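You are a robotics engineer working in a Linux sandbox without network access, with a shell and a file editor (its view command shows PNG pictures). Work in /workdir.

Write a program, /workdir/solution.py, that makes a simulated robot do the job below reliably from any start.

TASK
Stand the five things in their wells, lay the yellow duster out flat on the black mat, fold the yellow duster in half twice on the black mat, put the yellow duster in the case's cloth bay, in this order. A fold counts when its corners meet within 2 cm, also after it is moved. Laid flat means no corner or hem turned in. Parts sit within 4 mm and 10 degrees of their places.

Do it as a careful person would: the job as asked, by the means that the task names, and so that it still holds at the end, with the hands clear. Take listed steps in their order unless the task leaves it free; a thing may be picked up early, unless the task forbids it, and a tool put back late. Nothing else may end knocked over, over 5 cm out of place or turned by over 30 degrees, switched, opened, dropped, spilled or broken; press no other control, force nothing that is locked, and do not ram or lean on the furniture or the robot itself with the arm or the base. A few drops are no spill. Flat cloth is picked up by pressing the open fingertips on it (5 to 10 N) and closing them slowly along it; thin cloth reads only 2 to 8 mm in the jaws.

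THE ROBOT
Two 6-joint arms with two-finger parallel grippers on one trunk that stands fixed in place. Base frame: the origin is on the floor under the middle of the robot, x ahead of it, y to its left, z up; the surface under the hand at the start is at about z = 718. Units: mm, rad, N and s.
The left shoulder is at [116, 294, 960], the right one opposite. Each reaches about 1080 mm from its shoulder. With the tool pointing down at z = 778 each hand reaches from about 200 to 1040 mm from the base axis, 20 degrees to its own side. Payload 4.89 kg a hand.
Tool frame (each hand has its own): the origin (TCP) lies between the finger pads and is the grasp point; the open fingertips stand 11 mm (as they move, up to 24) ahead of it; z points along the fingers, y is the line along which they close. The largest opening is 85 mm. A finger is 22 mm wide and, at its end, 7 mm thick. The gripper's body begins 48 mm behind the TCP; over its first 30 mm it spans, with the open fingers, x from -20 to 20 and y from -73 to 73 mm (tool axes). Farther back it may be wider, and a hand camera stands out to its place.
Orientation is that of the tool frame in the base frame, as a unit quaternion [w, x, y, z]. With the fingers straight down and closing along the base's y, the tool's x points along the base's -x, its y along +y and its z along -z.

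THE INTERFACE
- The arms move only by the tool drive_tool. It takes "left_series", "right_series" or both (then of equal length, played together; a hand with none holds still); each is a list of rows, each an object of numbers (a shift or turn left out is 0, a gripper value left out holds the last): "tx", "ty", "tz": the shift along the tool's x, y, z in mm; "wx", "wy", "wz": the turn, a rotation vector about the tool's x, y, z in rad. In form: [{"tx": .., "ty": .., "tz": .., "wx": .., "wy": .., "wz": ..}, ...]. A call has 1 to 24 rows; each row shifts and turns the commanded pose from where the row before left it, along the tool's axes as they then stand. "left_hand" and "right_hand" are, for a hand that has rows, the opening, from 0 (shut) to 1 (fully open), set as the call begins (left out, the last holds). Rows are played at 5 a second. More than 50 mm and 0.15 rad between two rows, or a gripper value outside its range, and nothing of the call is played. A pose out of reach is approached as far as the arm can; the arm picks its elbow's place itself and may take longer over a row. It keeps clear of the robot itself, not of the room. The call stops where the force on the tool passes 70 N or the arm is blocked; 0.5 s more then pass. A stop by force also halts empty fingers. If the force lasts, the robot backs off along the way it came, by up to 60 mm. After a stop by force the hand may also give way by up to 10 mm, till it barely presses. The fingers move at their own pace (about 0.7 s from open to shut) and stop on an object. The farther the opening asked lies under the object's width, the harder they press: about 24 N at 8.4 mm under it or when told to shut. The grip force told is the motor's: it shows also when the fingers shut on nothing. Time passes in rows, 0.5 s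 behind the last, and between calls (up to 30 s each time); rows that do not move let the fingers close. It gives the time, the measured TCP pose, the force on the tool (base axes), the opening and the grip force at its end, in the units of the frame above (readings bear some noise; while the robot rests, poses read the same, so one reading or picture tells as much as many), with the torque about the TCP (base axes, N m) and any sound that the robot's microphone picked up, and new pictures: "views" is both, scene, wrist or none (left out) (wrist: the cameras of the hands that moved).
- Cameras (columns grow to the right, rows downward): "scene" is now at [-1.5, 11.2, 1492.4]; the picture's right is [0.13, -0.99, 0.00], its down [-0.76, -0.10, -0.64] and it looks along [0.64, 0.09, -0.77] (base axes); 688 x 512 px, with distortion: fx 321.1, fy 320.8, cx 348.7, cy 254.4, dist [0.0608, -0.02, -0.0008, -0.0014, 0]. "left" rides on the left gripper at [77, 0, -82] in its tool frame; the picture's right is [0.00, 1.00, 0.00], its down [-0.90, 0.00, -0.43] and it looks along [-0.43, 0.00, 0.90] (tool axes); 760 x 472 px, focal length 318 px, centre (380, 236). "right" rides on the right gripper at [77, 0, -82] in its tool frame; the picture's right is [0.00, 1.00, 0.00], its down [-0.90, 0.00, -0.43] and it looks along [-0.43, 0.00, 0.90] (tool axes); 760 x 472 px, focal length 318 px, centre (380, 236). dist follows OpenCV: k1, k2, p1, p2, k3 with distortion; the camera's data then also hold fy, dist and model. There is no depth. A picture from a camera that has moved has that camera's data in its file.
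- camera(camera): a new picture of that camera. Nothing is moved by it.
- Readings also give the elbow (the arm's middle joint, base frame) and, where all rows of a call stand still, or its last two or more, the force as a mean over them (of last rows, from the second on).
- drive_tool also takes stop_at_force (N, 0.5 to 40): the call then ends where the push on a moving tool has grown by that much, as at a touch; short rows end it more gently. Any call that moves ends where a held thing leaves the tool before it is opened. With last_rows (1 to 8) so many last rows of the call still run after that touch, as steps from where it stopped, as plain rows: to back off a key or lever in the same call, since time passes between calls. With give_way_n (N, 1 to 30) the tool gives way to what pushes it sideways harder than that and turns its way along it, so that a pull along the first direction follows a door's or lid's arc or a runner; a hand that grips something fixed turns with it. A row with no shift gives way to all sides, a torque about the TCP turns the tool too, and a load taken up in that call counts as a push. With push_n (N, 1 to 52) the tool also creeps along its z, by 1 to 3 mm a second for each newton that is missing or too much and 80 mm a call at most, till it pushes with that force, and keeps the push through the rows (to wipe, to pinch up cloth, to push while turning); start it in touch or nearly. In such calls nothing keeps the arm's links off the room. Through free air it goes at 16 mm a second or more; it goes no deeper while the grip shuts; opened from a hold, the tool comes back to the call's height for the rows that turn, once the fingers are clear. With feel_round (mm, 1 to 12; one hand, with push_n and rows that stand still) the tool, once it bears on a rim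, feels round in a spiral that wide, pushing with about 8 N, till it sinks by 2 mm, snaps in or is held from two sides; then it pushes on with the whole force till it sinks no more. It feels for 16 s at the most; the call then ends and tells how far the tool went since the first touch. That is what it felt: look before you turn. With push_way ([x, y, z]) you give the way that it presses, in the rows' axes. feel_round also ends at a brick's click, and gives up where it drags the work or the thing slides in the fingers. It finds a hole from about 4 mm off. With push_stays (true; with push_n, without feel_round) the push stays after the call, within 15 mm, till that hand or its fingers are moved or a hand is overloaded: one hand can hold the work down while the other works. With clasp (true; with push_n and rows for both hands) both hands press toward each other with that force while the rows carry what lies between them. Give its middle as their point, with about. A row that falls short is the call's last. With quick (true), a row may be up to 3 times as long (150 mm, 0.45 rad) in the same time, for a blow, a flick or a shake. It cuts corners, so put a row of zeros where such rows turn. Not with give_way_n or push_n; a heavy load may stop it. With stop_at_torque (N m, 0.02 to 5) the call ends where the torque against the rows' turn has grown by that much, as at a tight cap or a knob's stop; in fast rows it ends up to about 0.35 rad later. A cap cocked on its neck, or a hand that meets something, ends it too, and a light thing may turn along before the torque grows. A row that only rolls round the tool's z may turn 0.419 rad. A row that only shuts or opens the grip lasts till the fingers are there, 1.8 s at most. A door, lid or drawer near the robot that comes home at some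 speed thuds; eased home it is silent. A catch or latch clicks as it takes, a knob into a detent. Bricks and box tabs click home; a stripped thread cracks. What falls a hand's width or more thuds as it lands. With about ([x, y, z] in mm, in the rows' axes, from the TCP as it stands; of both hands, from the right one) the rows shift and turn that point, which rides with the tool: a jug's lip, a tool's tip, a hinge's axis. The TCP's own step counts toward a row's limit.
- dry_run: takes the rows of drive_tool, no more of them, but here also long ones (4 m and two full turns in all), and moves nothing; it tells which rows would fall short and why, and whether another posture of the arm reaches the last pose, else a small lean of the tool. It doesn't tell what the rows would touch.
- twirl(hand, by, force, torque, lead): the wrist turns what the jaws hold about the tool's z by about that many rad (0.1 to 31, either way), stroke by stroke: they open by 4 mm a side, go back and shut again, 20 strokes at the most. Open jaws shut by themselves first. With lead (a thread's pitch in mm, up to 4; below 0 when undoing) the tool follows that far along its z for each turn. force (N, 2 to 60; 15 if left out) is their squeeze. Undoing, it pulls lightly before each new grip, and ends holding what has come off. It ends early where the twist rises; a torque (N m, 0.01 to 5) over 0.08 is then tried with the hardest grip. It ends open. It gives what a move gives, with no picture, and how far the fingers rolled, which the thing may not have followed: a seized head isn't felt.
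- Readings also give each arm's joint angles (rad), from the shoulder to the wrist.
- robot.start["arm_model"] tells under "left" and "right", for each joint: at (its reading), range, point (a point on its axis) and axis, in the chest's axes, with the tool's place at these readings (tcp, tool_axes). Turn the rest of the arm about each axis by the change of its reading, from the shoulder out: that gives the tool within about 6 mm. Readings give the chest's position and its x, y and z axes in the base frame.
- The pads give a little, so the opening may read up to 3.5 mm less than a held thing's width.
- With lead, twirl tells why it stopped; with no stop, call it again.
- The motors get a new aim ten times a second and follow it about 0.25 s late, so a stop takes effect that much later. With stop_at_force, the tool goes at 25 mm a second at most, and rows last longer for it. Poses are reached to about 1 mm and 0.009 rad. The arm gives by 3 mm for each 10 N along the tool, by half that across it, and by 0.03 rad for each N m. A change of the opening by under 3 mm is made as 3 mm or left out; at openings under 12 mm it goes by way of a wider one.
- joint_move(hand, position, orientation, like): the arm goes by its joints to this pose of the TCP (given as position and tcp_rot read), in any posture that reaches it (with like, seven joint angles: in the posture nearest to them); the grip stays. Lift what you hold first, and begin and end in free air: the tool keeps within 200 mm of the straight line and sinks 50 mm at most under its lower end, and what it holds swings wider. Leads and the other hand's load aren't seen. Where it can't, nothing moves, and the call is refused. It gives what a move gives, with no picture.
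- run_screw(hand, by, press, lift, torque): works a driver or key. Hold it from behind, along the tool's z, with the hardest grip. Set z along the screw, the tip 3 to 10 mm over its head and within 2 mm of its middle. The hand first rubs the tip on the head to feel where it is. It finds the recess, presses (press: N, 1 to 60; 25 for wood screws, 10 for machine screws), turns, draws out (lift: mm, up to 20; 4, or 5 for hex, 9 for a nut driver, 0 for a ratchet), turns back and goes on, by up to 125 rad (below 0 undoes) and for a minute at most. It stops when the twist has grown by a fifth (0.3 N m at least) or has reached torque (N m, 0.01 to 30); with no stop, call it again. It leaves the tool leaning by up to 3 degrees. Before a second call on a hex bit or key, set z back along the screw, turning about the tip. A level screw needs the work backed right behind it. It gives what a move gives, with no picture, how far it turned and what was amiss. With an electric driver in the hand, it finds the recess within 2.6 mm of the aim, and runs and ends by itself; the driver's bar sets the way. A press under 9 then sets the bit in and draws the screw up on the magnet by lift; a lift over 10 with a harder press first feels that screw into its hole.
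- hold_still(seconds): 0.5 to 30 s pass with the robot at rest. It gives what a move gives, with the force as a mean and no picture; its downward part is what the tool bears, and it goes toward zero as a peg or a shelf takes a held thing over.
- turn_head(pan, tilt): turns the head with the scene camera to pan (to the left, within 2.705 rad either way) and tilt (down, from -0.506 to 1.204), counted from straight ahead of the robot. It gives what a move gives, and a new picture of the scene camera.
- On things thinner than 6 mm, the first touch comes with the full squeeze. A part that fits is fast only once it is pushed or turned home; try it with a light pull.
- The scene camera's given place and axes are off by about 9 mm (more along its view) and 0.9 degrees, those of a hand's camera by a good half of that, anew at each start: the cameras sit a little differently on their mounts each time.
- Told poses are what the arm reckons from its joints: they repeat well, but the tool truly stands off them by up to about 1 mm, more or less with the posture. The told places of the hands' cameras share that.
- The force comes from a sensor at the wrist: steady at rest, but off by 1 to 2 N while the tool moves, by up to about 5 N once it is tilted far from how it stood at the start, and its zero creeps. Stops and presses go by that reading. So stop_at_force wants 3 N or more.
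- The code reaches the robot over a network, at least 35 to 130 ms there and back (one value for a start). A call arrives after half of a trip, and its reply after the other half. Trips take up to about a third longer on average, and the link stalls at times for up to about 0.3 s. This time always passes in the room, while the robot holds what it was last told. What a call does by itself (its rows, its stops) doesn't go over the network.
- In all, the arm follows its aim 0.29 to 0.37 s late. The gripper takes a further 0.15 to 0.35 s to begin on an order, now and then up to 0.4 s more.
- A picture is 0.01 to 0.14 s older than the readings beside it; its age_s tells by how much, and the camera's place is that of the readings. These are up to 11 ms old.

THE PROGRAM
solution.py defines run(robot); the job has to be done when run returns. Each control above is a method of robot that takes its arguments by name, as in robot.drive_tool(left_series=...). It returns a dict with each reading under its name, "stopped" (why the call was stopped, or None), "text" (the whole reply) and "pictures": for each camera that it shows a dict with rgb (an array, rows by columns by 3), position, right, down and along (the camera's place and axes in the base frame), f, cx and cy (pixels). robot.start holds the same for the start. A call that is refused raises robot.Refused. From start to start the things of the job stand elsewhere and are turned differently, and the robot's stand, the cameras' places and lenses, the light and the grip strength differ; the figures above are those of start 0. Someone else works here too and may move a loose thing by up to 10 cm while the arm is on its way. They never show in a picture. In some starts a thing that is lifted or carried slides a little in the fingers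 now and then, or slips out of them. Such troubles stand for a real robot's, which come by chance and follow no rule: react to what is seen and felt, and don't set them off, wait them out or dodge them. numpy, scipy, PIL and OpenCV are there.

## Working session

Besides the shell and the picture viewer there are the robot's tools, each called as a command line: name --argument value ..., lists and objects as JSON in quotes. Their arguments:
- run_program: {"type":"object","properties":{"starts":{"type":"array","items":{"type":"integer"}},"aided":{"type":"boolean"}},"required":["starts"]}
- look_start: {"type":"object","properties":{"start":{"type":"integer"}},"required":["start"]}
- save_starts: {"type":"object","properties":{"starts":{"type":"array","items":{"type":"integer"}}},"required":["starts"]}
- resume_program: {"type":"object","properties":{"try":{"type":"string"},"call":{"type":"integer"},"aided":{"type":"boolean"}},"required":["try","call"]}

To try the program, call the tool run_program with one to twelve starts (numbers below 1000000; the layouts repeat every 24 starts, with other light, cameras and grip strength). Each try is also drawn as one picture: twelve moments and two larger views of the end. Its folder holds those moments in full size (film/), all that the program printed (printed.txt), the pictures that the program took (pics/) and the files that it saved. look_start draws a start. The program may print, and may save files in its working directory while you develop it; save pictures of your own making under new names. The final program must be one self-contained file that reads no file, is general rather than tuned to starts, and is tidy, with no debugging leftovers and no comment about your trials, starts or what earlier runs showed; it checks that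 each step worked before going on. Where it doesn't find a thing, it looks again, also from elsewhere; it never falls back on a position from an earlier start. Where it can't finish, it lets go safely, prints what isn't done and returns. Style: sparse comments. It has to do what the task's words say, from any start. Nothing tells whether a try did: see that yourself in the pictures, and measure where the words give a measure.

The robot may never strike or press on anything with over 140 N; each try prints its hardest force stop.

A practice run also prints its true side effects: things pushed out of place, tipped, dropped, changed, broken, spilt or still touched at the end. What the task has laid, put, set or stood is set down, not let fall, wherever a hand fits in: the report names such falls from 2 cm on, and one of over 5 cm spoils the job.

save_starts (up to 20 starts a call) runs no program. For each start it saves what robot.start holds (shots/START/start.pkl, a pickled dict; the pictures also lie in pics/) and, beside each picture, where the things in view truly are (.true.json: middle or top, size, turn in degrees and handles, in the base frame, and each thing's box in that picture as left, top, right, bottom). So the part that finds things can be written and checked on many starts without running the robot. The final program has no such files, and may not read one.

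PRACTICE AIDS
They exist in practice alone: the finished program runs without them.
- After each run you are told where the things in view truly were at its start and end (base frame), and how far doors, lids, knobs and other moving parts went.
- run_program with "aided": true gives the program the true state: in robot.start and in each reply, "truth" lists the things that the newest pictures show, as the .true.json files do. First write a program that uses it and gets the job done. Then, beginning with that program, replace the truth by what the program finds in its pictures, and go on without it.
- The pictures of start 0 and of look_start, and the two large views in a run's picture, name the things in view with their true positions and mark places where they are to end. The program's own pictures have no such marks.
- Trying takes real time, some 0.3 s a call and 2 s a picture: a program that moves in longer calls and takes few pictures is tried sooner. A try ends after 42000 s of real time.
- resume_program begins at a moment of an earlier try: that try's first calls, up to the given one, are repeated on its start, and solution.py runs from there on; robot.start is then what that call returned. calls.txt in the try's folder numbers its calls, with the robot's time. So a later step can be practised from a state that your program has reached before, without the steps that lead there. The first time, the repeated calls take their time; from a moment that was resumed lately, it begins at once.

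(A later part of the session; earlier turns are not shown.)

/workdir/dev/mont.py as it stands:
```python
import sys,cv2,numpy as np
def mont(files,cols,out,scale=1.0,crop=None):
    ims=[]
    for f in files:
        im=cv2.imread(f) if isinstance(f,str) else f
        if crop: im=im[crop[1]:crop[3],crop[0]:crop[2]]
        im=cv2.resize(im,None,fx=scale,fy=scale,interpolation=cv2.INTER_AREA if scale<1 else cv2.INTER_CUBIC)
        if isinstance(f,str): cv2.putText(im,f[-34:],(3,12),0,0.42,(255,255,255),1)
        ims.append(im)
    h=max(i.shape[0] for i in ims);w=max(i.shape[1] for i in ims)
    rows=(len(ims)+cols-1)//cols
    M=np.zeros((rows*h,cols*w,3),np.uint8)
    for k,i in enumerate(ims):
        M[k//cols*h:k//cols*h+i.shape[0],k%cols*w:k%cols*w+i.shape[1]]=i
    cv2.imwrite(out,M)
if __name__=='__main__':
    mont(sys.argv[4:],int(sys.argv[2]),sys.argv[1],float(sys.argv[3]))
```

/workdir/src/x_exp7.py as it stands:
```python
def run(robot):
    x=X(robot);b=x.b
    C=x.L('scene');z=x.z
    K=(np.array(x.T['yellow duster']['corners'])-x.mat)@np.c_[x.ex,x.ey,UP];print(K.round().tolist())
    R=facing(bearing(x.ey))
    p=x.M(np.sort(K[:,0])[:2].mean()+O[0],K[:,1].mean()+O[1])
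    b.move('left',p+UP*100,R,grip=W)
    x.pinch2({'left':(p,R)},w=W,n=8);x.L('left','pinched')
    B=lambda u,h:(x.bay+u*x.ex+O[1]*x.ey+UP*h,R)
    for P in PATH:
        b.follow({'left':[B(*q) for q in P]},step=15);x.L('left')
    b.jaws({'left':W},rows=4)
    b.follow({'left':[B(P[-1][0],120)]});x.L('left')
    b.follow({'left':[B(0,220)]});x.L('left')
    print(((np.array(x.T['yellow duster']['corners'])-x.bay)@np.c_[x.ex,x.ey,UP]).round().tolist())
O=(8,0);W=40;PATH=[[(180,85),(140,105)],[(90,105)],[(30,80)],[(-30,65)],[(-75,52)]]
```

View /workdir/dev/m1.png

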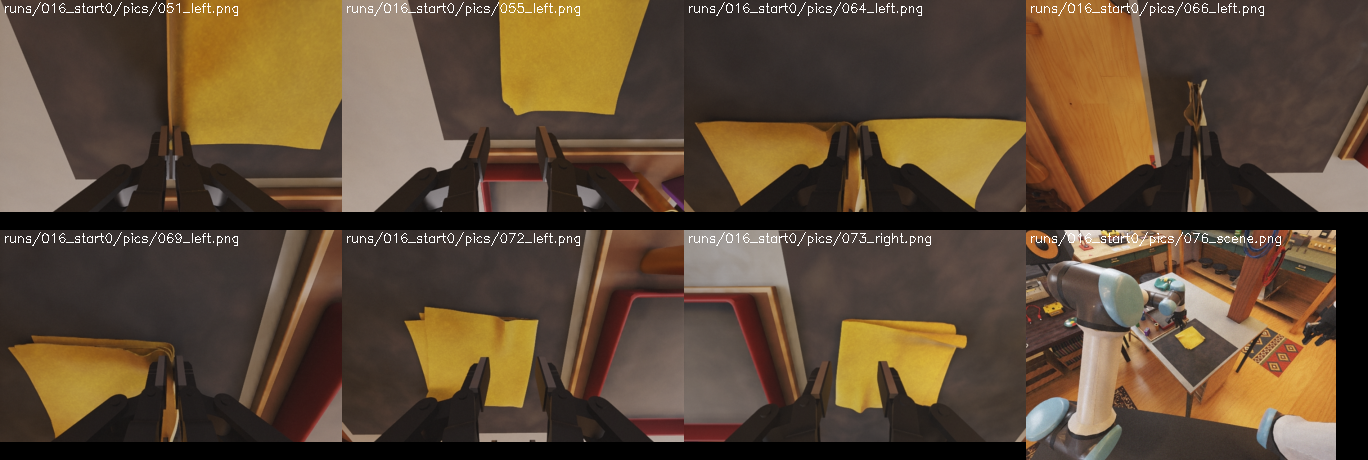

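```bash
cd /workdir
cat src/a_base.py src/x_common.py src/x_exp7.py > solution.py
```

```text
(no output)
```

resume_program --try "016_start0" --call 58 --aided true

```text
start 0: the program ran to its end; ended at 114 s after 23 calls; force stops 0; side effects: none; picture: runs/017_start0/film.png
truly, at the start (base frame, mm): brass slide middle [732.0, 296.0, 760.0], turned -53.0 degrees; fret paste tin middle [839.0, 545.0, 750.0], turned -25.0 degrees; pocket tuner middle [684.0, 355.0, 753.0], turned -10.0 degrees; gloss cleaner bottle middle [836.0, 437.0, 772.0], turned -57.0 degrees; string oil bottle middle [755.0, 453.0, 764.0], turned 154.0 degrees; yellow duster middle [658.0, 19.0, 735.0], its own corners [[586.0, -24.0, 719.0], [665.0, 39.0, 719.0], [799.0, 54.0, 719.0], [643.0, -82.0, 719.0]], 31% lying open; case's cloth bay top [895.0, 266.0, 735.0], turned -131.0 degrees
truly, at the end (base frame, mm): brass slide middle [732.0, 296.0, 760.0], turned -53.0 degrees; pocket tuner middle [684.0, 355.0, 753.0], turned -10.0 degrees; gloss cleaner bottle middle [836.0, 437.0, 772.0], turned -57.0 degrees; string oil bottle middle [755.0, 453.0, 764.0], turned 154.0 degrees; yellow duster middle [905.0, 274.0, 739.0], its own corners [[798.0, 258.0, 736.0], [803.0, 287.0, 741.0], [801.0, 252.0, 747.0], [804.0, 255.0, 743.0]], 27% lying open; black mat top [631.0, 11.0, 718.0], turned 49.0 degrees; case's cloth bay top [895.0, 266.0, 735.0], turned -131.0 degrees; care case job board middle [897.0, 357.0, 724.0], turned -131.0 degrees; care case middle [941.0, 319.0, 746.0], turned -131.0 degrees
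 [[-7, -53, 1], [-21, -62, 7], [10, -45, 9], [5, -42, 6]] 0.28 23.0 [([-130, -28, 105], 40.2), ([467, 168, 335], 39.8)] 
[[10.0, -45.0, 9.0], [11.0, 95.0, 16.0], [-146.0, 114.0, 13.0], [-165.0, -43.0, 4.0]]
pinched [[-17, -48, 1], [-35, -57, 6], [-3, -39, 9], [-5, -37, 7]] 0.25 33.0 [([-147, 31, 27], 3.1), ([467, 167, 335], 39.8)] 
 [[-132, -47, 1], [-149, -55, 7], [-118, -38, 9], [-120, -36, 7]] 0.2 98.0 [([-225, 31, 100], 3.1), ([467, 167, 335], 39.8)] 
 [[-172, -42, 1], [-188, -53, 8], [-159, -33, 9], [-162, -32, 7]] 0.2 106.0 [([-275, 32, 105], 3.1), ([467, 167, 335], 39.8)] 
 [[-219, -43, 5], [-222, -53, 46], [-207, -36, 12], [-212, -34, 13]] 0.22 85.0 [([-334, 32, 80], 3.1), ([467, 167, 335], 39.8)] 
 [[-259, -39, 18], [-284, -53, 23], [-256, -32, 29], [-260, -31, 25]] 0.25 69.0 [([-395, 32, 65], 3.1), ([467, 168, 335], 39.8)] 
 [[-296, -37, 18], [-320, -51, 23], [-293, -30, 28], [-297, -29, 25]] 0.25 56.0 [([-439, 32, 51], 3.1), ([467, 167, 335], 39.8)] 
 [[-295, -36, 18], [-320, -51, 23], [-293, -30, 29], [-297, -29, 25]] 0.27 41.0 [([-440, 33, 120], 40.6), ([467, 167, 335], 39.8)] 
 [[-295, -36, 18], [-320, -51, 23], [-293, -30, 29], [-297, -29, 25]] 0.27 41.0 [([-365, 32, 219], 40.6), ([467, 167, 335], 39.8)] 
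[[-92.0, -73.0, 33.0], [70.0, -68.0, 18.0], [57.0, 90.0, 21.0], [-96.0, 78.0, 28.0]]
```

```bash
cd /workdir && d=$(ls -d runs/* | tail -1); python3 dev/mont.py dev/m1.png 4 0.45 $(ls $d/pics/*.png | grep -v scene | tail -8)
```

```text
(no output)
```

View /workdir/dev/m1.png

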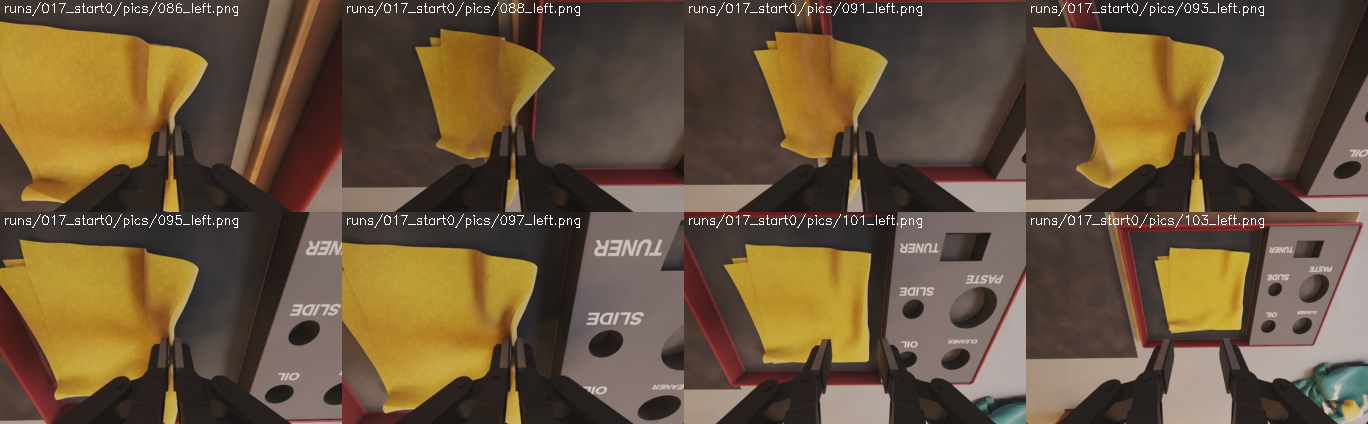

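```bash
cd /workdir && ls -la . src dev runs | head -100
```

```text
.:
total 48
drwxr-xr-x  8 agent agent  4096 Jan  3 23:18 .
drwxr-xr-x 22 root  root   4096 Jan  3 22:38 ..
drwxr-xr-x  2 agent agent  4096 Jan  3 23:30 dev
drwxr-xr-x  2 agent agent  4096 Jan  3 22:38 pics
drwxr-xr-x 16 agent agent  4096 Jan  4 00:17 runs
drwxr-xr-x 50 agent agent  4096 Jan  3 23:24 shots
-rw-r--r--  1 agent agent 10543 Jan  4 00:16 solution.py
drwxr-xr-x  2 agent agent  4096 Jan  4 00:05 src
drwxr-xr-x  3 agent agent  4096 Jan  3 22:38 start0

dev:
total 4344
drwxr-xr-x 2 agent agent    4096 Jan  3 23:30 .
drwxr-xr-x 8 agent agent    4096 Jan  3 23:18 ..
-rw-r--r-- 1 agent agent  714850 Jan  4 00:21 m1.png
-rw-r--r-- 1 agent agent 3714445 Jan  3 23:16 m2.png
-rw-r--r-- 1 agent agent     795 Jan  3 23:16 mont.py
-rw-r--r-- 1 agent agent    1515 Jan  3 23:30 t1.py

runs:
total 64
drwxr-xr-x 16 agent agent 4096 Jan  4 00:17 .
drwxr-xr-x  8 agent agent 4096 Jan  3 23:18 ..
drwxr-xr-x  4 agent agent 4096 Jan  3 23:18 003_start0
drwxr-xr-x  4 agent agent 4096 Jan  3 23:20 004_start0
drwxr-xr-x  4 agent agent 4096 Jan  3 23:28 006_start0
drwxr-xr-x  4 agent agent 4096 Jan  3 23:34 007_start0
drwxr-xr-x  4 agent agent 4096 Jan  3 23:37 008_start0
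drwxr-xr-x  4 agent agent 4096 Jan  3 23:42 009_start0
drwxr-xr-x  4 agent agent 4096 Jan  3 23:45 010_start0
drwxr-xr-x  4 agent agent 4096 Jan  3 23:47 011_start0
drwxr-xr-x  4 agent agent 4096 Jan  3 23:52 012_start0
drwxr-xr-x  4 agent agent 4096 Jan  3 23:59 013_start0
drwxr-xr-x  4 agent agent 4096 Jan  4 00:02 014_start0
drwxr-xr-x  4 agent agent 4096 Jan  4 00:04 015_start0
drwxr-xr-x  4 agent agent 4096 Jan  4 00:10 016_start0
drwxr-xr-x  4 agent agent 4096 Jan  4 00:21 017_start0

src:
total 56
drwxr-xr-x 2 agent agent 4096 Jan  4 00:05 .
drwxr-xr-x 8 agent agent 4096 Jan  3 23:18 ..
-rw-r--r-- 1 agent agent 7151 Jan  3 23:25 a_base.py
-rw-r--r-- 1 agent agent 4652 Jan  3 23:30 b_view.py
-rw-r--r-- 1 agent agent 2595 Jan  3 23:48 x_common.py
-rw-r--r-- 1 agent agent 1668 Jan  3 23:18 x_exp1.py
-rw-r--r-- 1 agent agent 1510 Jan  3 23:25 x_exp2.py
-rw-r--r-- 1 agent agent  799 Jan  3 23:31 x_exp3.py
-rw-r--r-- 1 agent agent 1041 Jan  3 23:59 x_exp4.py
-rw-r--r-- 1 agent agent 1331 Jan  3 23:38 x_exp5.py
-rw-r--r-- 1 agent agent 1443 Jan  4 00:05 x_exp6.py
-rw-r--r-- 1 agent agent  797 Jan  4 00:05 x_exp7.py
```

```bash
cd /workdir && cat src/a_base.py src/b_view.py
```

```text
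"""Packs the guitar care case: five things into their wells, then the duster, flattened and folded twice."""
import itertools

import cv2
import numpy as np
from scipy import ndimage, optimize
from scipy.spatial.transform import Rotation

HANDS = ("left", "right")
UP = np.array([0.0, 0.0, 1.0])


class Trouble(Exception):
    """A step that could not be carried out."""


# ---------------------------------------------------------------- geometry

def unit(v):
    v = np.asarray(v, float)
    return v / max(np.linalg.norm(v), 1e-9)


def length(v):
    return np.linalg.norm(v, axis=-1)


def turn(rotvec):
    return Rotation.from_rotvec(rotvec).as_matrix()


def rotvec(matrix):
    return Rotation.from_matrix(matrix).as_rotvec()


def heading(angle):
    return np.array([np.cos(angle), np.sin(angle), 0.0])


def bearing(v):
    return np.arctan2(v[1], v[0])


def wrap(angle, period=2 * np.pi):
    return (angle + period / 2) % period - period / 2


def at_height(p, z):
    return np.array([p[0], p[1], z], float)


def tool_axes(along, closing):
    z = unit(along)
    y = unit(closing - z * (closing @ z))
    return np.column_stack([np.cross(y, z), y, z])


def facing(yaw, lean=0.0):
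    """Fingers down and leaning toward yaw, with the camera behind them."""
    return turn(UP * yaw) @ turn([0, np.pi - lean, 0])


# ---------------------------------------------------------------- arms

class Chain:
    """Kinematic model of one arm."""
    JOINTS = [0, 1, 3, 4, 5, 6]

    def __init__(self, model, chest):
        self.zero = np.array(model["at"])[self.JOINTS]
        self.range = np.array(model["range"])[self.JOINTS]
        self.points = np.array(model["point"])[self.JOINTS] + chest
        self.axes = np.array([unit(a) for a in np.array(model["axis"])[self.JOINTS]])
        self.skews = [np.cross(np.eye(3), a) for a in self.axes]
        self.tcp = np.array(model["tcp"]) + chest
        self.tool = Rotation.from_matrix(np.array(model["tool_axes"]).T).as_matrix()
        self.base = self.points[0]
        lateral, out = self.axes[1], np.cross(self.axes[1], UP)
        wrist = self.points[4] + self.axes[4] * ((self.points[5] - self.points[4]) @ self.axes[4])
        self.upper, self.fore = [length(np.cross(v, lateral)) for v in np.diff(self.points[1:4], axis=0)]
        self.link, self.hand = length(wrist - self.points[4]), length(self.tcp - wrist)
        self.side = (wrist - self.base) @ lateral
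        self.signs = np.sign([self.axes[0][2], 1, 1, 1, self.axes[4] @ out, self.axes[5][2]])
        self.zero_posture = self.posture(self.tcp, self.tool)

    def forward(self, q):
        rot, shift, points, axes = np.eye(3), np.zeros(3), [], []
        for point, axis, skew, angle in zip(self.points, self.axes, self.skews, q - self.zero):
            points.append(rot @ point + shift)
            axes.append(rot @ axis)
            rot = rot @ (np.eye(3) + np.sin(angle) * skew + (1 - np.cos(angle)) * skew @ skew)
            shift = points[-1] - rot @ point
        return rot @ self.tcp + shift, rot @ self.tool, np.array(points), np.array(axes)

    def solve(self, p, rot, margin=0.1):
        """Elbow-up joint angles for a pose, or None."""
        angles = self.posture(p, rot)
        if angles is None:
            return None
        q = self.zero + (angles - self.zero_posture) * self.signs
        q[5] = wrap(q[5])
        return q if np.all((q > self.range[:, 0] + margin) & (q < self.range[:, 1] - margin)) else None

    def posture(self, p, rot):
        wrist = p - rot[:, 2] * self.hand - self.base
        span = length(wrist[:2])
        if span < abs(self.side) + 60:
            return None
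        yaw = bearing(wrist) - np.arcsin(self.side / span)
        local = np.array([heading(yaw), heading(yaw + np.pi / 2), UP])
        wrist, (x, _, z) = local @ wrist, (local @ rot).T
        if abs(z[1]) > 0.95:
            return None
        link = unit([-z[2], 0, z[0]])
        out, _, high = wrist - link * self.link
        cosine = (out ** 2 + high ** 2 - self.upper ** 2 - self.fore ** 2) / (2 * self.upper * self.fore)
        if abs(cosine) > 1:
            return None
        elbow = np.arccos(cosine)
        rise = np.arctan2(high, out) + np.arctan2(self.fore * np.sin(elbow), self.upper + self.fore * cosine)
        roll = np.arctan2(-link @ (local @ rot[:, 1]), -link @ x)
        return np.array([yaw, -rise, elbow, np.arctan2(link[2], link[0]) - rise + elbow, np.arcsin(z[1]), roll])


class Body:
    """The robot, with its latest readings and straight-line moves."""

    def __init__(self, robot):
        self.robot = robot
        self.reading = robot.start
        chest = np.array(robot.start["chest position"])
        self.chain = {h: Chain(robot.start["arm_model"][h], chest) for h in HANDS}

    def pose(self, hand):
        w, x, y, z = self.reading[hand + "_tcp_rot"]
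        return np.array(self.reading[hand + "_position"]), Rotation.from_quat([x, y, z, w]).as_matrix()

    def joints(self, hand):
        return np.array(self.reading[hand + "_joint angles"])[Chain.JOINTS]

    def width(self, hand):
        return self.reading[hand + "_width"]

    def force(self, hand):
        return np.array(self.reading[hand + "_force"])

    def drive(self, **arguments):
        self.reading = self.robot.drive_tool(**arguments)
        return self.reading["stopped"]

    def follow(self, paths, step=45.0, swing=0.14, grip=None, **options):
        """Takes each hand through its poses, all in time with each other. Returns why it stopped early, if so."""
        rows = {h: [] for h in paths}
        last = {h: self.pose(h) for h in paths}
        for goals in zip(*paths.values()):
            legs = {h: (p - last[h][0], rotvec(last[h][1].T @ rot)) for h, (p, rot) in zip(paths, goals)}
            count = int(max(max(length(s) / step, length(w) / swing) for s, w in legs.values())) + 1
            for h, (shift, spin) in legs.items():
                for i in range(count):
                    local = (last[h][1] @ turn(spin * i / count)).T @ shift
                    values = np.concatenate([local, spin]) / count
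                    rows[h].append(dict(zip(("tx", "ty", "tz", "wx", "wy", "wz"), values.tolist())))
            last = dict(zip(paths, goals))
        openings = {h + "_hand": float(np.clip(mm / 85, 0, 1)) for h, mm in (grip or {}).items()}
        for first in range(0, len(next(iter(rows.values()))), 24):
            stopped = self.drive(**{h + "_series": r[first:first + 24] for h, r in rows.items()}, **openings, **options)
            if stopped:
                return stopped
            openings = {}
        return None

    def move(self, hand, p, rot=None, grip=None, **options):
        rot = self.pose(hand)[1] if rot is None else rot
        return self.follow({hand: [(p, rot)]}, grip=None if grip is None else {hand: grip}, **options)

    def jaws(self, openings, rows=1, **options):
        series = {h + "_series": [{"tx": 0.0}] * rows for h in openings}
        return self.drive(**series, **{h + "_hand": float(np.clip(mm / 85, 0, 1)) for h, mm in openings.items()},
                          **options)


# ---------------------------------------------------------------- pictures

class View:
    """One picture. mount is the camera's small shift and turn from its told place."""

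    def __init__(self, picture, camera, mount=np.zeros(6), opening=85.0):
        self.camera = camera
        self.rgb = np.asarray(picture["rgb"])
        self.told_place = np.array(picture["position"], float)
        self.told_axes = np.column_stack([picture["right"], picture["down"], picture["along"]])
        self.focal = np.array([picture["f"], picture.get("fy", picture["f"])])
        self.centre = np.array([picture["cx"], picture["cy"]]) - 0.5
        self.dist = picture.get("dist")
        self.smooth = cv2.GaussianBlur(self.rgb.astype(np.float32), (0, 0), 0.8)
        self.grey = self.smooth.mean(axis=2)
        self.clear = self.free_of_fingers(opening)
        self.remount(mount)

    def free_of_fingers(self, opening):
        clear = np.zeros(self.grey.shape, np.uint8)
        clear[2:-2, 2:-2] = 1
        if self.camera != "scene":
            gap = opening * 1.37
            outline = np.array([(gap - 16, 40), (gap + 42, 40), (gap * 1.4 + 75, 110), (gap * 1.4 + 190, 150),
                                (390, 180), (390, 240), (gap * 1.6 - 25, 240), (gap * 1.4 - 25, 200), (gap - 22, 105)])
            for side in (-1, 1):
                cv2.fillPoly(clear, [np.int32(outline * [side, 1] + self.centre)], 0)
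        return clear > 0

    def remount(self, mount):
        self.place = self.told_place + self.told_axes @ mount[:3]
        self.axes = self.told_axes @ turn(mount[3:])

    def project(self, points):
        local = (np.asarray(points) - self.place) @ self.axes
        flat = local[..., :2] / np.maximum(local[..., 2:], 1e-3)
        if self.dist is not None:
            k1, k2, p1, p2, k3 = self.dist
            x, y = np.clip(flat[..., 0], -9, 9), np.clip(flat[..., 1], -9, 9)
            r2 = np.minimum(x * x + y * y, 2.0)
            gain = 1 + r2 * (k1 + r2 * (k2 + r2 * k3))
            flat = np.stack([x * gain + 2 * p1 * x * y + p2 * (r2 + 2 * x * x),
                             y * gain + 2 * p2 * x * y + p1 * (r2 + 2 * y * y)], axis=-1)
        return flat * self.focal + self.centre

    def rays(self, pixels):
        flat = (np.asarray(pixels, float) - self.centre) / self.focal
        return np.concatenate([flat, np.ones_like(flat[..., :1])], axis=-1) @ self.axes.T

    def on_level(self, pixels, z):
        rays = self.rays(pixels)
        return self.place + rays * (z - self.place[2]) / np.minimum(rays[..., 2:], -1e-3)

    def sample(self, image, points):
        """Values of an image of this view at points of the room; 0 outside the picture."""
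        pixels = np.clip(self.project(points), -9, 9999).astype(np.float32)
        grid = pixels.reshape(-1, pixels.shape[-2], 2)
        values = cv2.remap(np.asarray(image, np.float32), grid, None, cv2.INTER_LINEAR)
        return values.reshape(pixels.shape[:-1] + image.shape[2:])


class Frame:
    """A level frame on the table."""

    def __init__(self, origin, yaw):
        self.origin, self.yaw = np.asarray(origin, float), yaw
        self.axes = turn(UP * yaw)

    def to_room(self, local):
        return self.origin + np.asarray(local, float) @ self.axes.T

    def to_local(self, points):
        return (np.asarray(points) - self.origin) @ self.axes

    def grid(self, xs, ys, z=0.0):
        x, y = np.meshgrid(xs, ys)
        return self.to_room(np.stack([x, y, np.full(x.shape, z)], axis=-1))


def find_edges(view, points, outward, reach, image=None, least=3.0):
    """Looks along each outward direction for a dark-to-light edge. Gives pixels, their normals and which were found."""
    image = view.grey if image is None else image
    pixels = view.project(points)
    ahead = view.project(points + outward) - pixels
    tangents = view.project(points + np.cross(UP, outward)) - pixels
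    normals = tangents[:, ::-1] * [1, -1] / np.maximum(length(tangents), 1e-9)[:, None]
    normals *= np.sign(np.sum(normals * ahead, axis=1))[:, None]
    steps = np.arange(-reach - 1, reach + 1.01, 0.25)
    lines = np.clip(pixels[:, None] + steps[:, None] * normals[:, None], -9, 9999).astype(np.float32)
    profile = cv2.remap(image, lines, None, cv2.INTER_CUBIC)
    slope = ndimage.gaussian_filter1d(profile, 2.5, axis=1, order=1, mode="nearest") * 4
    best = slope.argmax(axis=1)
    seen = cv2.remap(view.clear.astype(np.uint8), lines, None, cv2.INTER_NEAREST).all(axis=1)
    found = seen & (slope.max(axis=1) > least) & (np.abs(steps[best]) < reach)
    return pixels + steps[best][:, None] * normals, normals, found
```

```bash
cd /workdir && cat src/x_common.py src/x_exp6.py src/x_exp7.py dev/t1.py dev/mont.py
```

```text
import pickle,time
class X:
    def __init__(s,robot):
        if 'arm_model' not in robot.start: print('no model');robot.start['arm_model']=pickle.load(open('/workdir/shots/0/start.pkl','rb'))['arm_model']
        s.robot=robot;s.b=Body(robot);s.T0=time.time();s.T={}
    def say(s,tag):
        r=s.b.reading
        print(tag,r['time_s'],round(time.time()-s.T0),*[(r[h+'_position'],r[h+'_force'],r[h+'_width']) for h in HANDS],(r['stopped'] or '')[:90])
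    def look(s,c):
        r=s.robot.camera(camera=c)
        for t in r['truth']: s.T[t['name']]=t
        d=[t for t in r['truth'] if t['name']=='yellow duster']
        if d: print('   ',d[0]['own_corners'],d[0]['lies_open'],d[0]['top_z'],{k:v for k,v in d[0].items() if k not in('own_corners','lies_open','top_z','name','centre','corners','box')});return np.array(d[0]['own_corners'])
    def frame(s):
        m=s.T["case's cloth bay"];a=np.radians(m['yaw']);s.ex=heading(a);s.ey=heading(a+np.pi/2);s.z=m['top'][2]-17
        s.bay=at_height(m['top'],s.z);s.mat=s.bay+365*s.ex-32*s.ey
    def M(s,x,y,z=0): return s.mat+x*s.ex+y*s.ey+z*UP
    def pinch(s,h,p,R,w=40,n=6):
        b=s.b
        b.move(h,at_height(p,s.z+70),R,grip=w)
        b.move(h,at_height(p,s.z+34),R)
        b.move(h,at_height(p,s.z+10),R,stop_at_force=4)
        b.jaws({h:0},rows=6,push_n=n);s.say('pinch '+h)
        b.move(h,at_height(p,s.z+32),R)
    def pinch2(s,T,w=40,n=6):
        b=s.b
        for hh,kw in ((70,dict(grip={h:w for h in T})),(33,{})):
            b.follow({h:[(at_height(p,s.z+hh),R)] for h,(p,R) in T.items()},**kw)
        b.follow({h:[(at_height(p,s.z+26),R)] for h,(p,R) in T.items()})
        b.jaws({h:w for h in T},rows=3,push_n=n);s.say('press')
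        b.jaws({h:0 for h in T},rows=5,push_n=n);s.say('pinch')
    def over(s):
        b=s.b
        b.follow({'left':[(np.array([500,400,1000.]),facing(0))],'right':[(s.M(45,0,400),facing(bearing(-s.ex)))]})
        return s.look('right')
    def L(s,c='right',tag=''):
        import io,contextlib
        with contextlib.redirect_stdout(io.StringIO()): C=s.look(c)
        if not hasattr(s,'mat'): s.frame()
        if C is None: return
        d=s.T['yellow duster']
        print(tag,((C-s.mat)@np.c_[s.ex,s.ey,UP]).round().astype(int).tolist(),d['lies_open'],d['top_z']-s.z,[(((s.b.pose(h)[0]-s.mat)@np.c_[s.ex,s.ey,UP]).round().astype(int).tolist(),s.b.width(h)) for h in HANDS],(s.b.reading['stopped'] or '')[:150])
        return C
    def say(s,t): pass
    def carry(s,off,R,pts,**kw):
        return s.b.follow({h:[(p+off[h],R[h]) for p in pts] for h in off},**kw)
def run(robot):
    x=X(robot);b=x.b
    C=x.L('scene');z=x.z
    RR={'right':facing(bearing(-x.ex)),'left':facing(bearing(-x.ex))}
    side={'left':x.ex,'right':-x.ex}
    C[3]+=x.ey*14-x.ex*14
    S={'left':at_height((C[3]+C[0])/2,z),'right':at_height((C[2]+C[1])/2,z)}
    b.follow({h:[(S[h]+UP*150,RR[h])] for h in HANDS})
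    x.pinch2({h:(S[h]+side[h]*18,RR[h]) for h in HANDS},w=44)
    C=x.L(tag='pinched')
    m=(S['left']+S['right'])/2;off={h:-side[h]*140 for h in HANDS}
    x.carry(off,RR,[m+UP*200,x.M(0,-130,190)],step=30);x.L('scene')
    x.carry(off,RR,[x.M(0,-80,160),x.M(0,-10,110),x.M(0,80,45),x.M(0,100,32)],step=20);x.L('left','end')
    b.jaws({'left':40,'right':40},rows=3)
    b.follow({h:[(b.pose(h)[0]+UP*70,b.pose(h)[1])] for h in HANDS});x.L('left')
    c=at_height(x.T['yellow duster']['centre'],z)
    RR={'right':facing(bearing(-x.ey)),'left':facing(bearing(x.ey))}
    off={'left':-x.ey*62,'right':x.ey*62}
    b.follow({h:[(c+off[h]*2.4+UP*120,RR[h])] for h in HANDS})
    x.pinch2({h:(c+off[h],RR[h]) for h in HANDS},w=50,n=8);x.L('left','pinched')
    x.carry(off,RR,[c+UP*200,x.M(120,32,190)],step=30);x.L('left')
    x.carry(off,RR,[x.M(70,32,160),x.M(0,32,110),x.M(-90,32,45),x.M(-130,32,34)],step=20);x.L('left','end')
    b.jaws({'left':40,'right':40},rows=3)
    b.follow({h:[(b.pose(h)[0]+UP*70,b.pose(h)[1])] for h in HANDS});x.L('left');x.L()
    b.move('right',np.array([450,-450,1050.]),facing(0))
def run(robot):
    x=X(robot);b=x.b
    C=x.L('scene');z=x.z
    K=(np.array(x.T['yellow duster']['corners'])-x.mat)@np.c_[x.ex,x.ey,UP];print(K.round().tolist())
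    R=facing(bearing(x.ey))
    p=x.M(np.sort(K[:,0])[:2].mean()+O[0],K[:,1].mean()+O[1])
    b.move('left',p+UP*100,R,grip=W)
    x.pinch2({'left':(p,R)},w=W,n=8);x.L('left','pinched')
    B=lambda u,h:(x.bay+u*x.ex+O[1]*x.ey+UP*h,R)
    for P in PATH:
        b.follow({'left':[B(*q) for q in P]},step=15);x.L('left')
    b.jaws({'left':W},rows=4)
    b.follow({'left':[B(P[-1][0],120)]});x.L('left')
    b.follow({'left':[B(0,220)]});x.L('left')
    print(((np.array(x.T['yellow duster']['corners'])-x.bay)@np.c_[x.ex,x.ey,UP]).round().tolist())
O=(8,0);W=40;PATH=[[(180,85),(140,105)],[(90,105)],[(30,80)],[(-30,65)],[(-75,52)]]
exec(open('/workdir/src/a_base.py').read()+open('/workdir/src/b_view.py').read())
import pickle
np.set_printoptions(suppress=True,precision=2,linewidth=150)
log=pickle.load(open('/workdir/runs/003_start0/log.pkl','rb'))
V=[View(r['pictures']['left'],'left') for r in log if 'left' in r['pictures']]
F=Frame([895,266,718],np.radians(-131))
x=np.array([0]*6+[41,-219,66,39.5,-148,66,30.5,-216,-12,53.5,-145,-12,25.5,-184,-78,43.5,25.5],float)
def model(x):
    P=[];N=[];a=np.linspace(0,2*np.pi,32,endpoint=False);n=np.c_[np.cos(a),np.sin(a),0*a]
    for k in range(4):
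        cx,cy,d=x[7+3*k:10+3*k];P.append([cx,cy,x[6]]+n*d/2);N.append(n)
    cx,cy,w,h=x[19:23];t=np.linspace(-.38,.38,8)
    for s in(-1,1):
        P.append(np.c_[cx+t*w,0*t+cy+s*h/2,0*t+x[6]]);N.append(np.tile([0,s,0],(8,1)))
        P.append(np.c_[0*t+cx+s*w/2,cy+t*h,0*t+x[6]]);N.append(np.tile([s,0,0],(8,1)))
    return F.to_room(np.vstack(P)),np.vstack(N)@F.axes.T
sc=np.array([1,1,1,.001,.001,.001])
for reach in (7,4,2,2):
    obs=[find_edges(v,*model(x),reach) for v in V]
    def res(x):
        P,_=model(x);r=[]
        for v,(px,n,f) in zip(V,obs):
            v.remount(x[:6]*sc);r.append(((v.project(P)-px)*n).sum(1)[f])
        return np.concatenate(r+[x[:6]/5])
    o=optimize.least_squares(res,x,loss='soft_l1',f_scale=.5);x=o.x;print(x,np.std(o.fun),len(o.fun))
P,_=model(x)
for v,(px,n,f) in zip(V,obs):
    r=((v.project(P)-px)*n).sum(1)[f];print(f.sum(),np.linalg.lstsq(np.c_[n[f],np.ones(f.sum())],r)[0],r.std().round(2))
import sys,cv2,numpy as np
def mont(files,cols,out,scale=1.0,crop=None):
    ims=[]
    for f in files:
        im=cv2.imread(f) if isinstance(f,str) else f
        if crop: im=im[crop[1]:crop[3],crop[0]:crop[2]]
        im=cv2.resize(im,None,fx=scale,fy=scale,interpolation=cv2.INTER_AREA if scale<1 else cv2.INTER_CUBIC)
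        if isinstance(f,str): cv2.putText(im,f[-34:],(3,12),0,0.42,(255,255,255),1)
        ims.append(im)
    h=max(i.shape[0] for i in ims);w=max(i.shape[1] for i in ims)
    rows=(len(ims)+cols-1)//cols
    M=np.zeros((rows*h,cols*w,3),np.uint8)
    for k,i in enumerate(ims):
        M[k//cols*h:k//cols*h+i.shape[0],k%cols*w:k%cols*w+i.shape[1]]=i
    cv2.imwrite(out,M)
if __name__=='__main__':
    mont(sys.argv[4:],int(sys.argv[2]),sys.argv[1],float(sys.argv[3]))
```

View /workdir/start0/pics/000_scene.png

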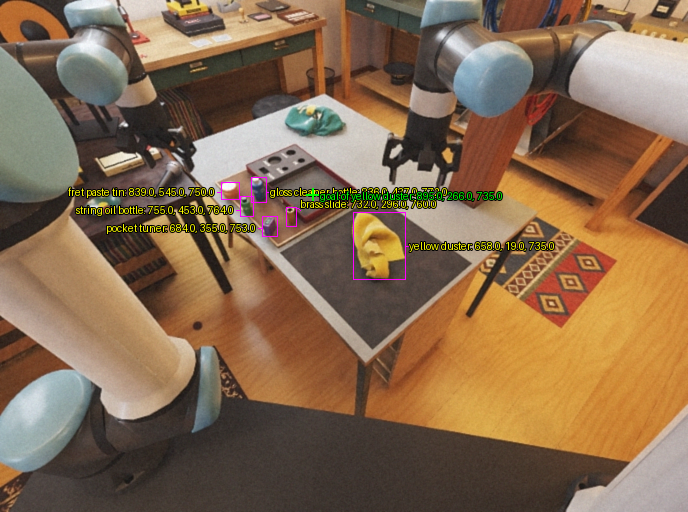

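```bash
cd /workdir && ls runs/003_start0 runs/003_start0/pics shots/0 shots/0/pics && cat shots/0/pics/*scene*.true.json | head -c 5000; cat src/x_exp1.py src/x_exp2.py src/x_exp3.py
```

```text
runs/003_start0:
calls.txt
film
film.png
log.pkl
pics
printed.txt
solution.py

runs/003_start0/pics:
000_left.json
000_left.png
000_right.json
000_right.png
000_scene.json
000_scene.png
002_right.json
002_right.png
006_left.json
006_left.png
008_left.json
008_left.png
010_left.json
010_left.png
013_left.json
013_left.png
015_left.json
015_left.png
018_left.json
018_left.png
020_left.json
020_left.png

shots/0:
pics
start.pkl

shots/0/pics:
000_left.json
000_left.png
000_left.true.json
000_right.json
000_right.png
000_right.true.json
000_scene.json
000_scene.png
000_scene.true.json
{"time_s": 0.0, "things": [{"name": "brass slide", "centre": [732.0, 296.0, 760.0], "size": [24.0, 24.0, 60.0], "yaw": -53.0, "tilt": 0, "foot_top_z": [730.0, 790.0], "box": [286, 207, 296, 226]}, {"name": "fret paste tin", "centre": [839.0, 545.0, 750.0], "size": [52.0, 52.0, 40.0], "yaw": -25.0, "tilt": 0, "foot_top_z": [730.0, 770.0], "box": [221, 182, 239, 199]}, {"name": "pocket tuner", "centre": [684.0, 355.0, 753.0], "size": [42.0, 24.0, 46.0], "yaw": -10.0, "tilt": 0, "foot_top_z": [730.0, 776.0], "box": [262, 216, 277, 236]}, {"name": "gloss cleaner bottle", "centre": [836.0, 437.0, 772.0], "size": [38.0, 38.0, 85.0], "yaw": -57.0, "tilt": 0, "foot_top_z": [730.0, 815.0], "box": [251, 177, 266, 202]}, {"name": "string oil bottle", "centre": [755.0, 453.0, 764.0], "size": [29.0, 29.0, 68.0], "yaw": 154.0, "tilt": 0, "foot_top_z": [730.0, 798.0], "box": [240, 196, 253, 216]}, {"name": "yellow duster", "centre": [658.0, 19.0, 735.0], "corners": [[544.0, 6.0, 737.0], [643.0, -82.0, 719.0], [804.0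, 24.0, 727.0], [808.0, 85.0, 733.0]], "top_z": 774.0, "own_corners": [[586.0, -24.0, 719.0], [665.0, 39.0, 719.0], [799.0, 54.0, 719.0], [643.0, -82.0, 719.0]], "lies_open": 0.31, "box": [353, 212, 405, 279]}, {"name": "case's cloth bay", "top": [895.0, 266.0, 735.0], "size": [226.0, 218.0], "yaw": -131.0}]}
import pickle,time
def run(robot):
    b=Body(robot);log=[]
    def say(tag,h='right'):
        r=b.reading
        print(tag,r['time_s'],round(time.time()-T0),r[h+'_position'],r[h+'_force'],r[h+'_width'],r[h+'_grip_force'],r['stopped'])
    def look(c):
        r=robot.camera(camera=c);log.append((r,b.reading))
        d=[t for t in r['truth'] if t['name']=='yellow duster']
        if d: print('   ',d[0]['own_corners'],d[0]['lies_open']);return np.array(d[0]['own_corners'])
    T0=time.time()
    C=look('scene');z=718
    b.move('left',np.array([500,400,900.]),facing(-1.3,0.8))
    c=C[3];inward=unit([0.55,0.8,0])
    p=c+inward*12
    R=facing(bearing(inward)-np.pi/2)
    b.move('right',at_height(p,z+70),R,grip=40);say('above');look('right')
    b.move('right',at_height(p,z+10),R,stop_at_force=4);say('touch');look('right')
    b.jaws({'right':0},rows=6,push_n=6);say('shut');look('right');look('left')
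    b.move('right',at_height(p,z+120),R,step=20);say('lift');look('right');look('left')
    b.move('right',at_height(p,z+300),R,step=30);say('lift');look('left')
    b.move('right',at_height(p,z+470),R,step=30);say('lift');look('left');look('scene')
    b.move('right',at_height(p,z+470),facing(1.0),step=30);say('lift');look('left');look('scene')
    b.move('right',np.array([760,0,z+470]),facing(0),step=30);say('lift')
    b.follow({'right':[(np.array([760,0,z+400]),facing(0)),(np.array([430,0,z+40]),facing(0))]},step=25);say('lay');look('left');look('scene')
    b.jaws({'right':40});
    b.move('right',np.array([430,0,z+140]));
    b.move('right',np.array([680,0,z+330]),facing(0,-0.3));look('right')
    pickle.dump(log,open('log.pkl','wb'))
def run(robot):
    x=X(robot);b=x.b
    C=x.look('scene');x.frame();z=x.z
    inward=unit([0.55,0.8,0]);p=C[3]+inward*12
    R=facing(bearing(inward)-np.pi/2)
    x.pinch('right',p,R)
    b.move('right',at_height(p,z+470),R,step=40)
    robot.hold_still(seconds=1)
    C=x.look('scene')
    out=unit(at_height(C[0]-C[3],0))
    RL=facing(bearing(-out),1.3)
    b.move('left',C[0]+out*120+UP*30,RL,grip=50);x.look('left')
    C=x.look('scene')
    b.move('left',C[0]+out*4+UP*10,RL);x.look('left')
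    b.jaws({'left':0},rows=4);x.say('air');x.look('left')
    # hang over the table's right edge and drag toward the case
    Rl=facing(bearing(x.ex)+0.0,0);Rl=facing(bearing(x.ey),0);Rr=facing(bearing(-x.ey),0)
    Rr=facing(bearing(-x.ex),0)
    b.follow({'left':[(x.M(120,-110,350),Rl)],'right':[(x.M(120,110,350),Rr)]},step=30);x.say('both');x.look('scene')
    for w in (125,132,139,143):
        b.follow({'left':[(x.M(120,-w,350),Rl)],'right':[(x.M(120,w,350),Rr)]},step=10,stop_at_force=5);x.say('w%d'%w)
    x.look('scene');w=136
    P=[(230,330),(200,300),(-140,32)]
    b.follow({'left':[(x.M(u,-w,h),Rl) for u,h in P],'right':[(x.M(u,w,h),Rr) for u,h in P]},step=20);x.say('laid');x.look('scene');x.look('left');x.look('right')
    b.jaws({'left':30,'right':30},rows=3)
    b.follow({h:[(b.pose(h)[0]+UP*100,b.pose(h)[1])] for h in HANDS});x.look('left');x.look('right')
    b.move('left',np.array([560,450,1000.]),facing(0))
    b.move('right',x.M(0,0,280)+[110,0,0],facing(0,-0.3));x.look('right')
def run(robot):
    x=X(robot);b=x.b
    C=x.look('scene');x.frame();z=x.z
    Rl=facing(bearing(x.ey),0)
    Rr=facing(bearing(x.ex-x.ey)-np.pi/2+np.pi,0)
    Rr=facing(bearing(x.ey)-0.6,0)
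    b.follow({'left':[(x.M(200,-110,370),Rl)],'right':[(x.M(200,110,370),Rr)]},step=30);x.say('both');x.look('scene');x.look('right')
    w=138
    P=[(330,370),(330,250),(270,120),(150,60),(-130,40)]
    b.follow({'left':[(x.M(u,-w,h),Rl) for u,h in P[:4]],'right':[(x.M(u,w,h),Rr) for u,h in P[:4]]},step=30);x.say('laid');x.look('scene')
    b.follow({'left':[(x.M(u,-w,h),Rl) for u,h in P[4:]],'right':[(x.M(u,w,h),Rr) for u,h in P[4:]]},step=30);x.say('laid');x.look('scene')
    b.jaws({'left':40,'right':40},rows=3)
    b.follow({h:[(b.pose(h)[0]+UP*100,b.pose(h)[1])] for h in HANDS})
    C=x.over()
```

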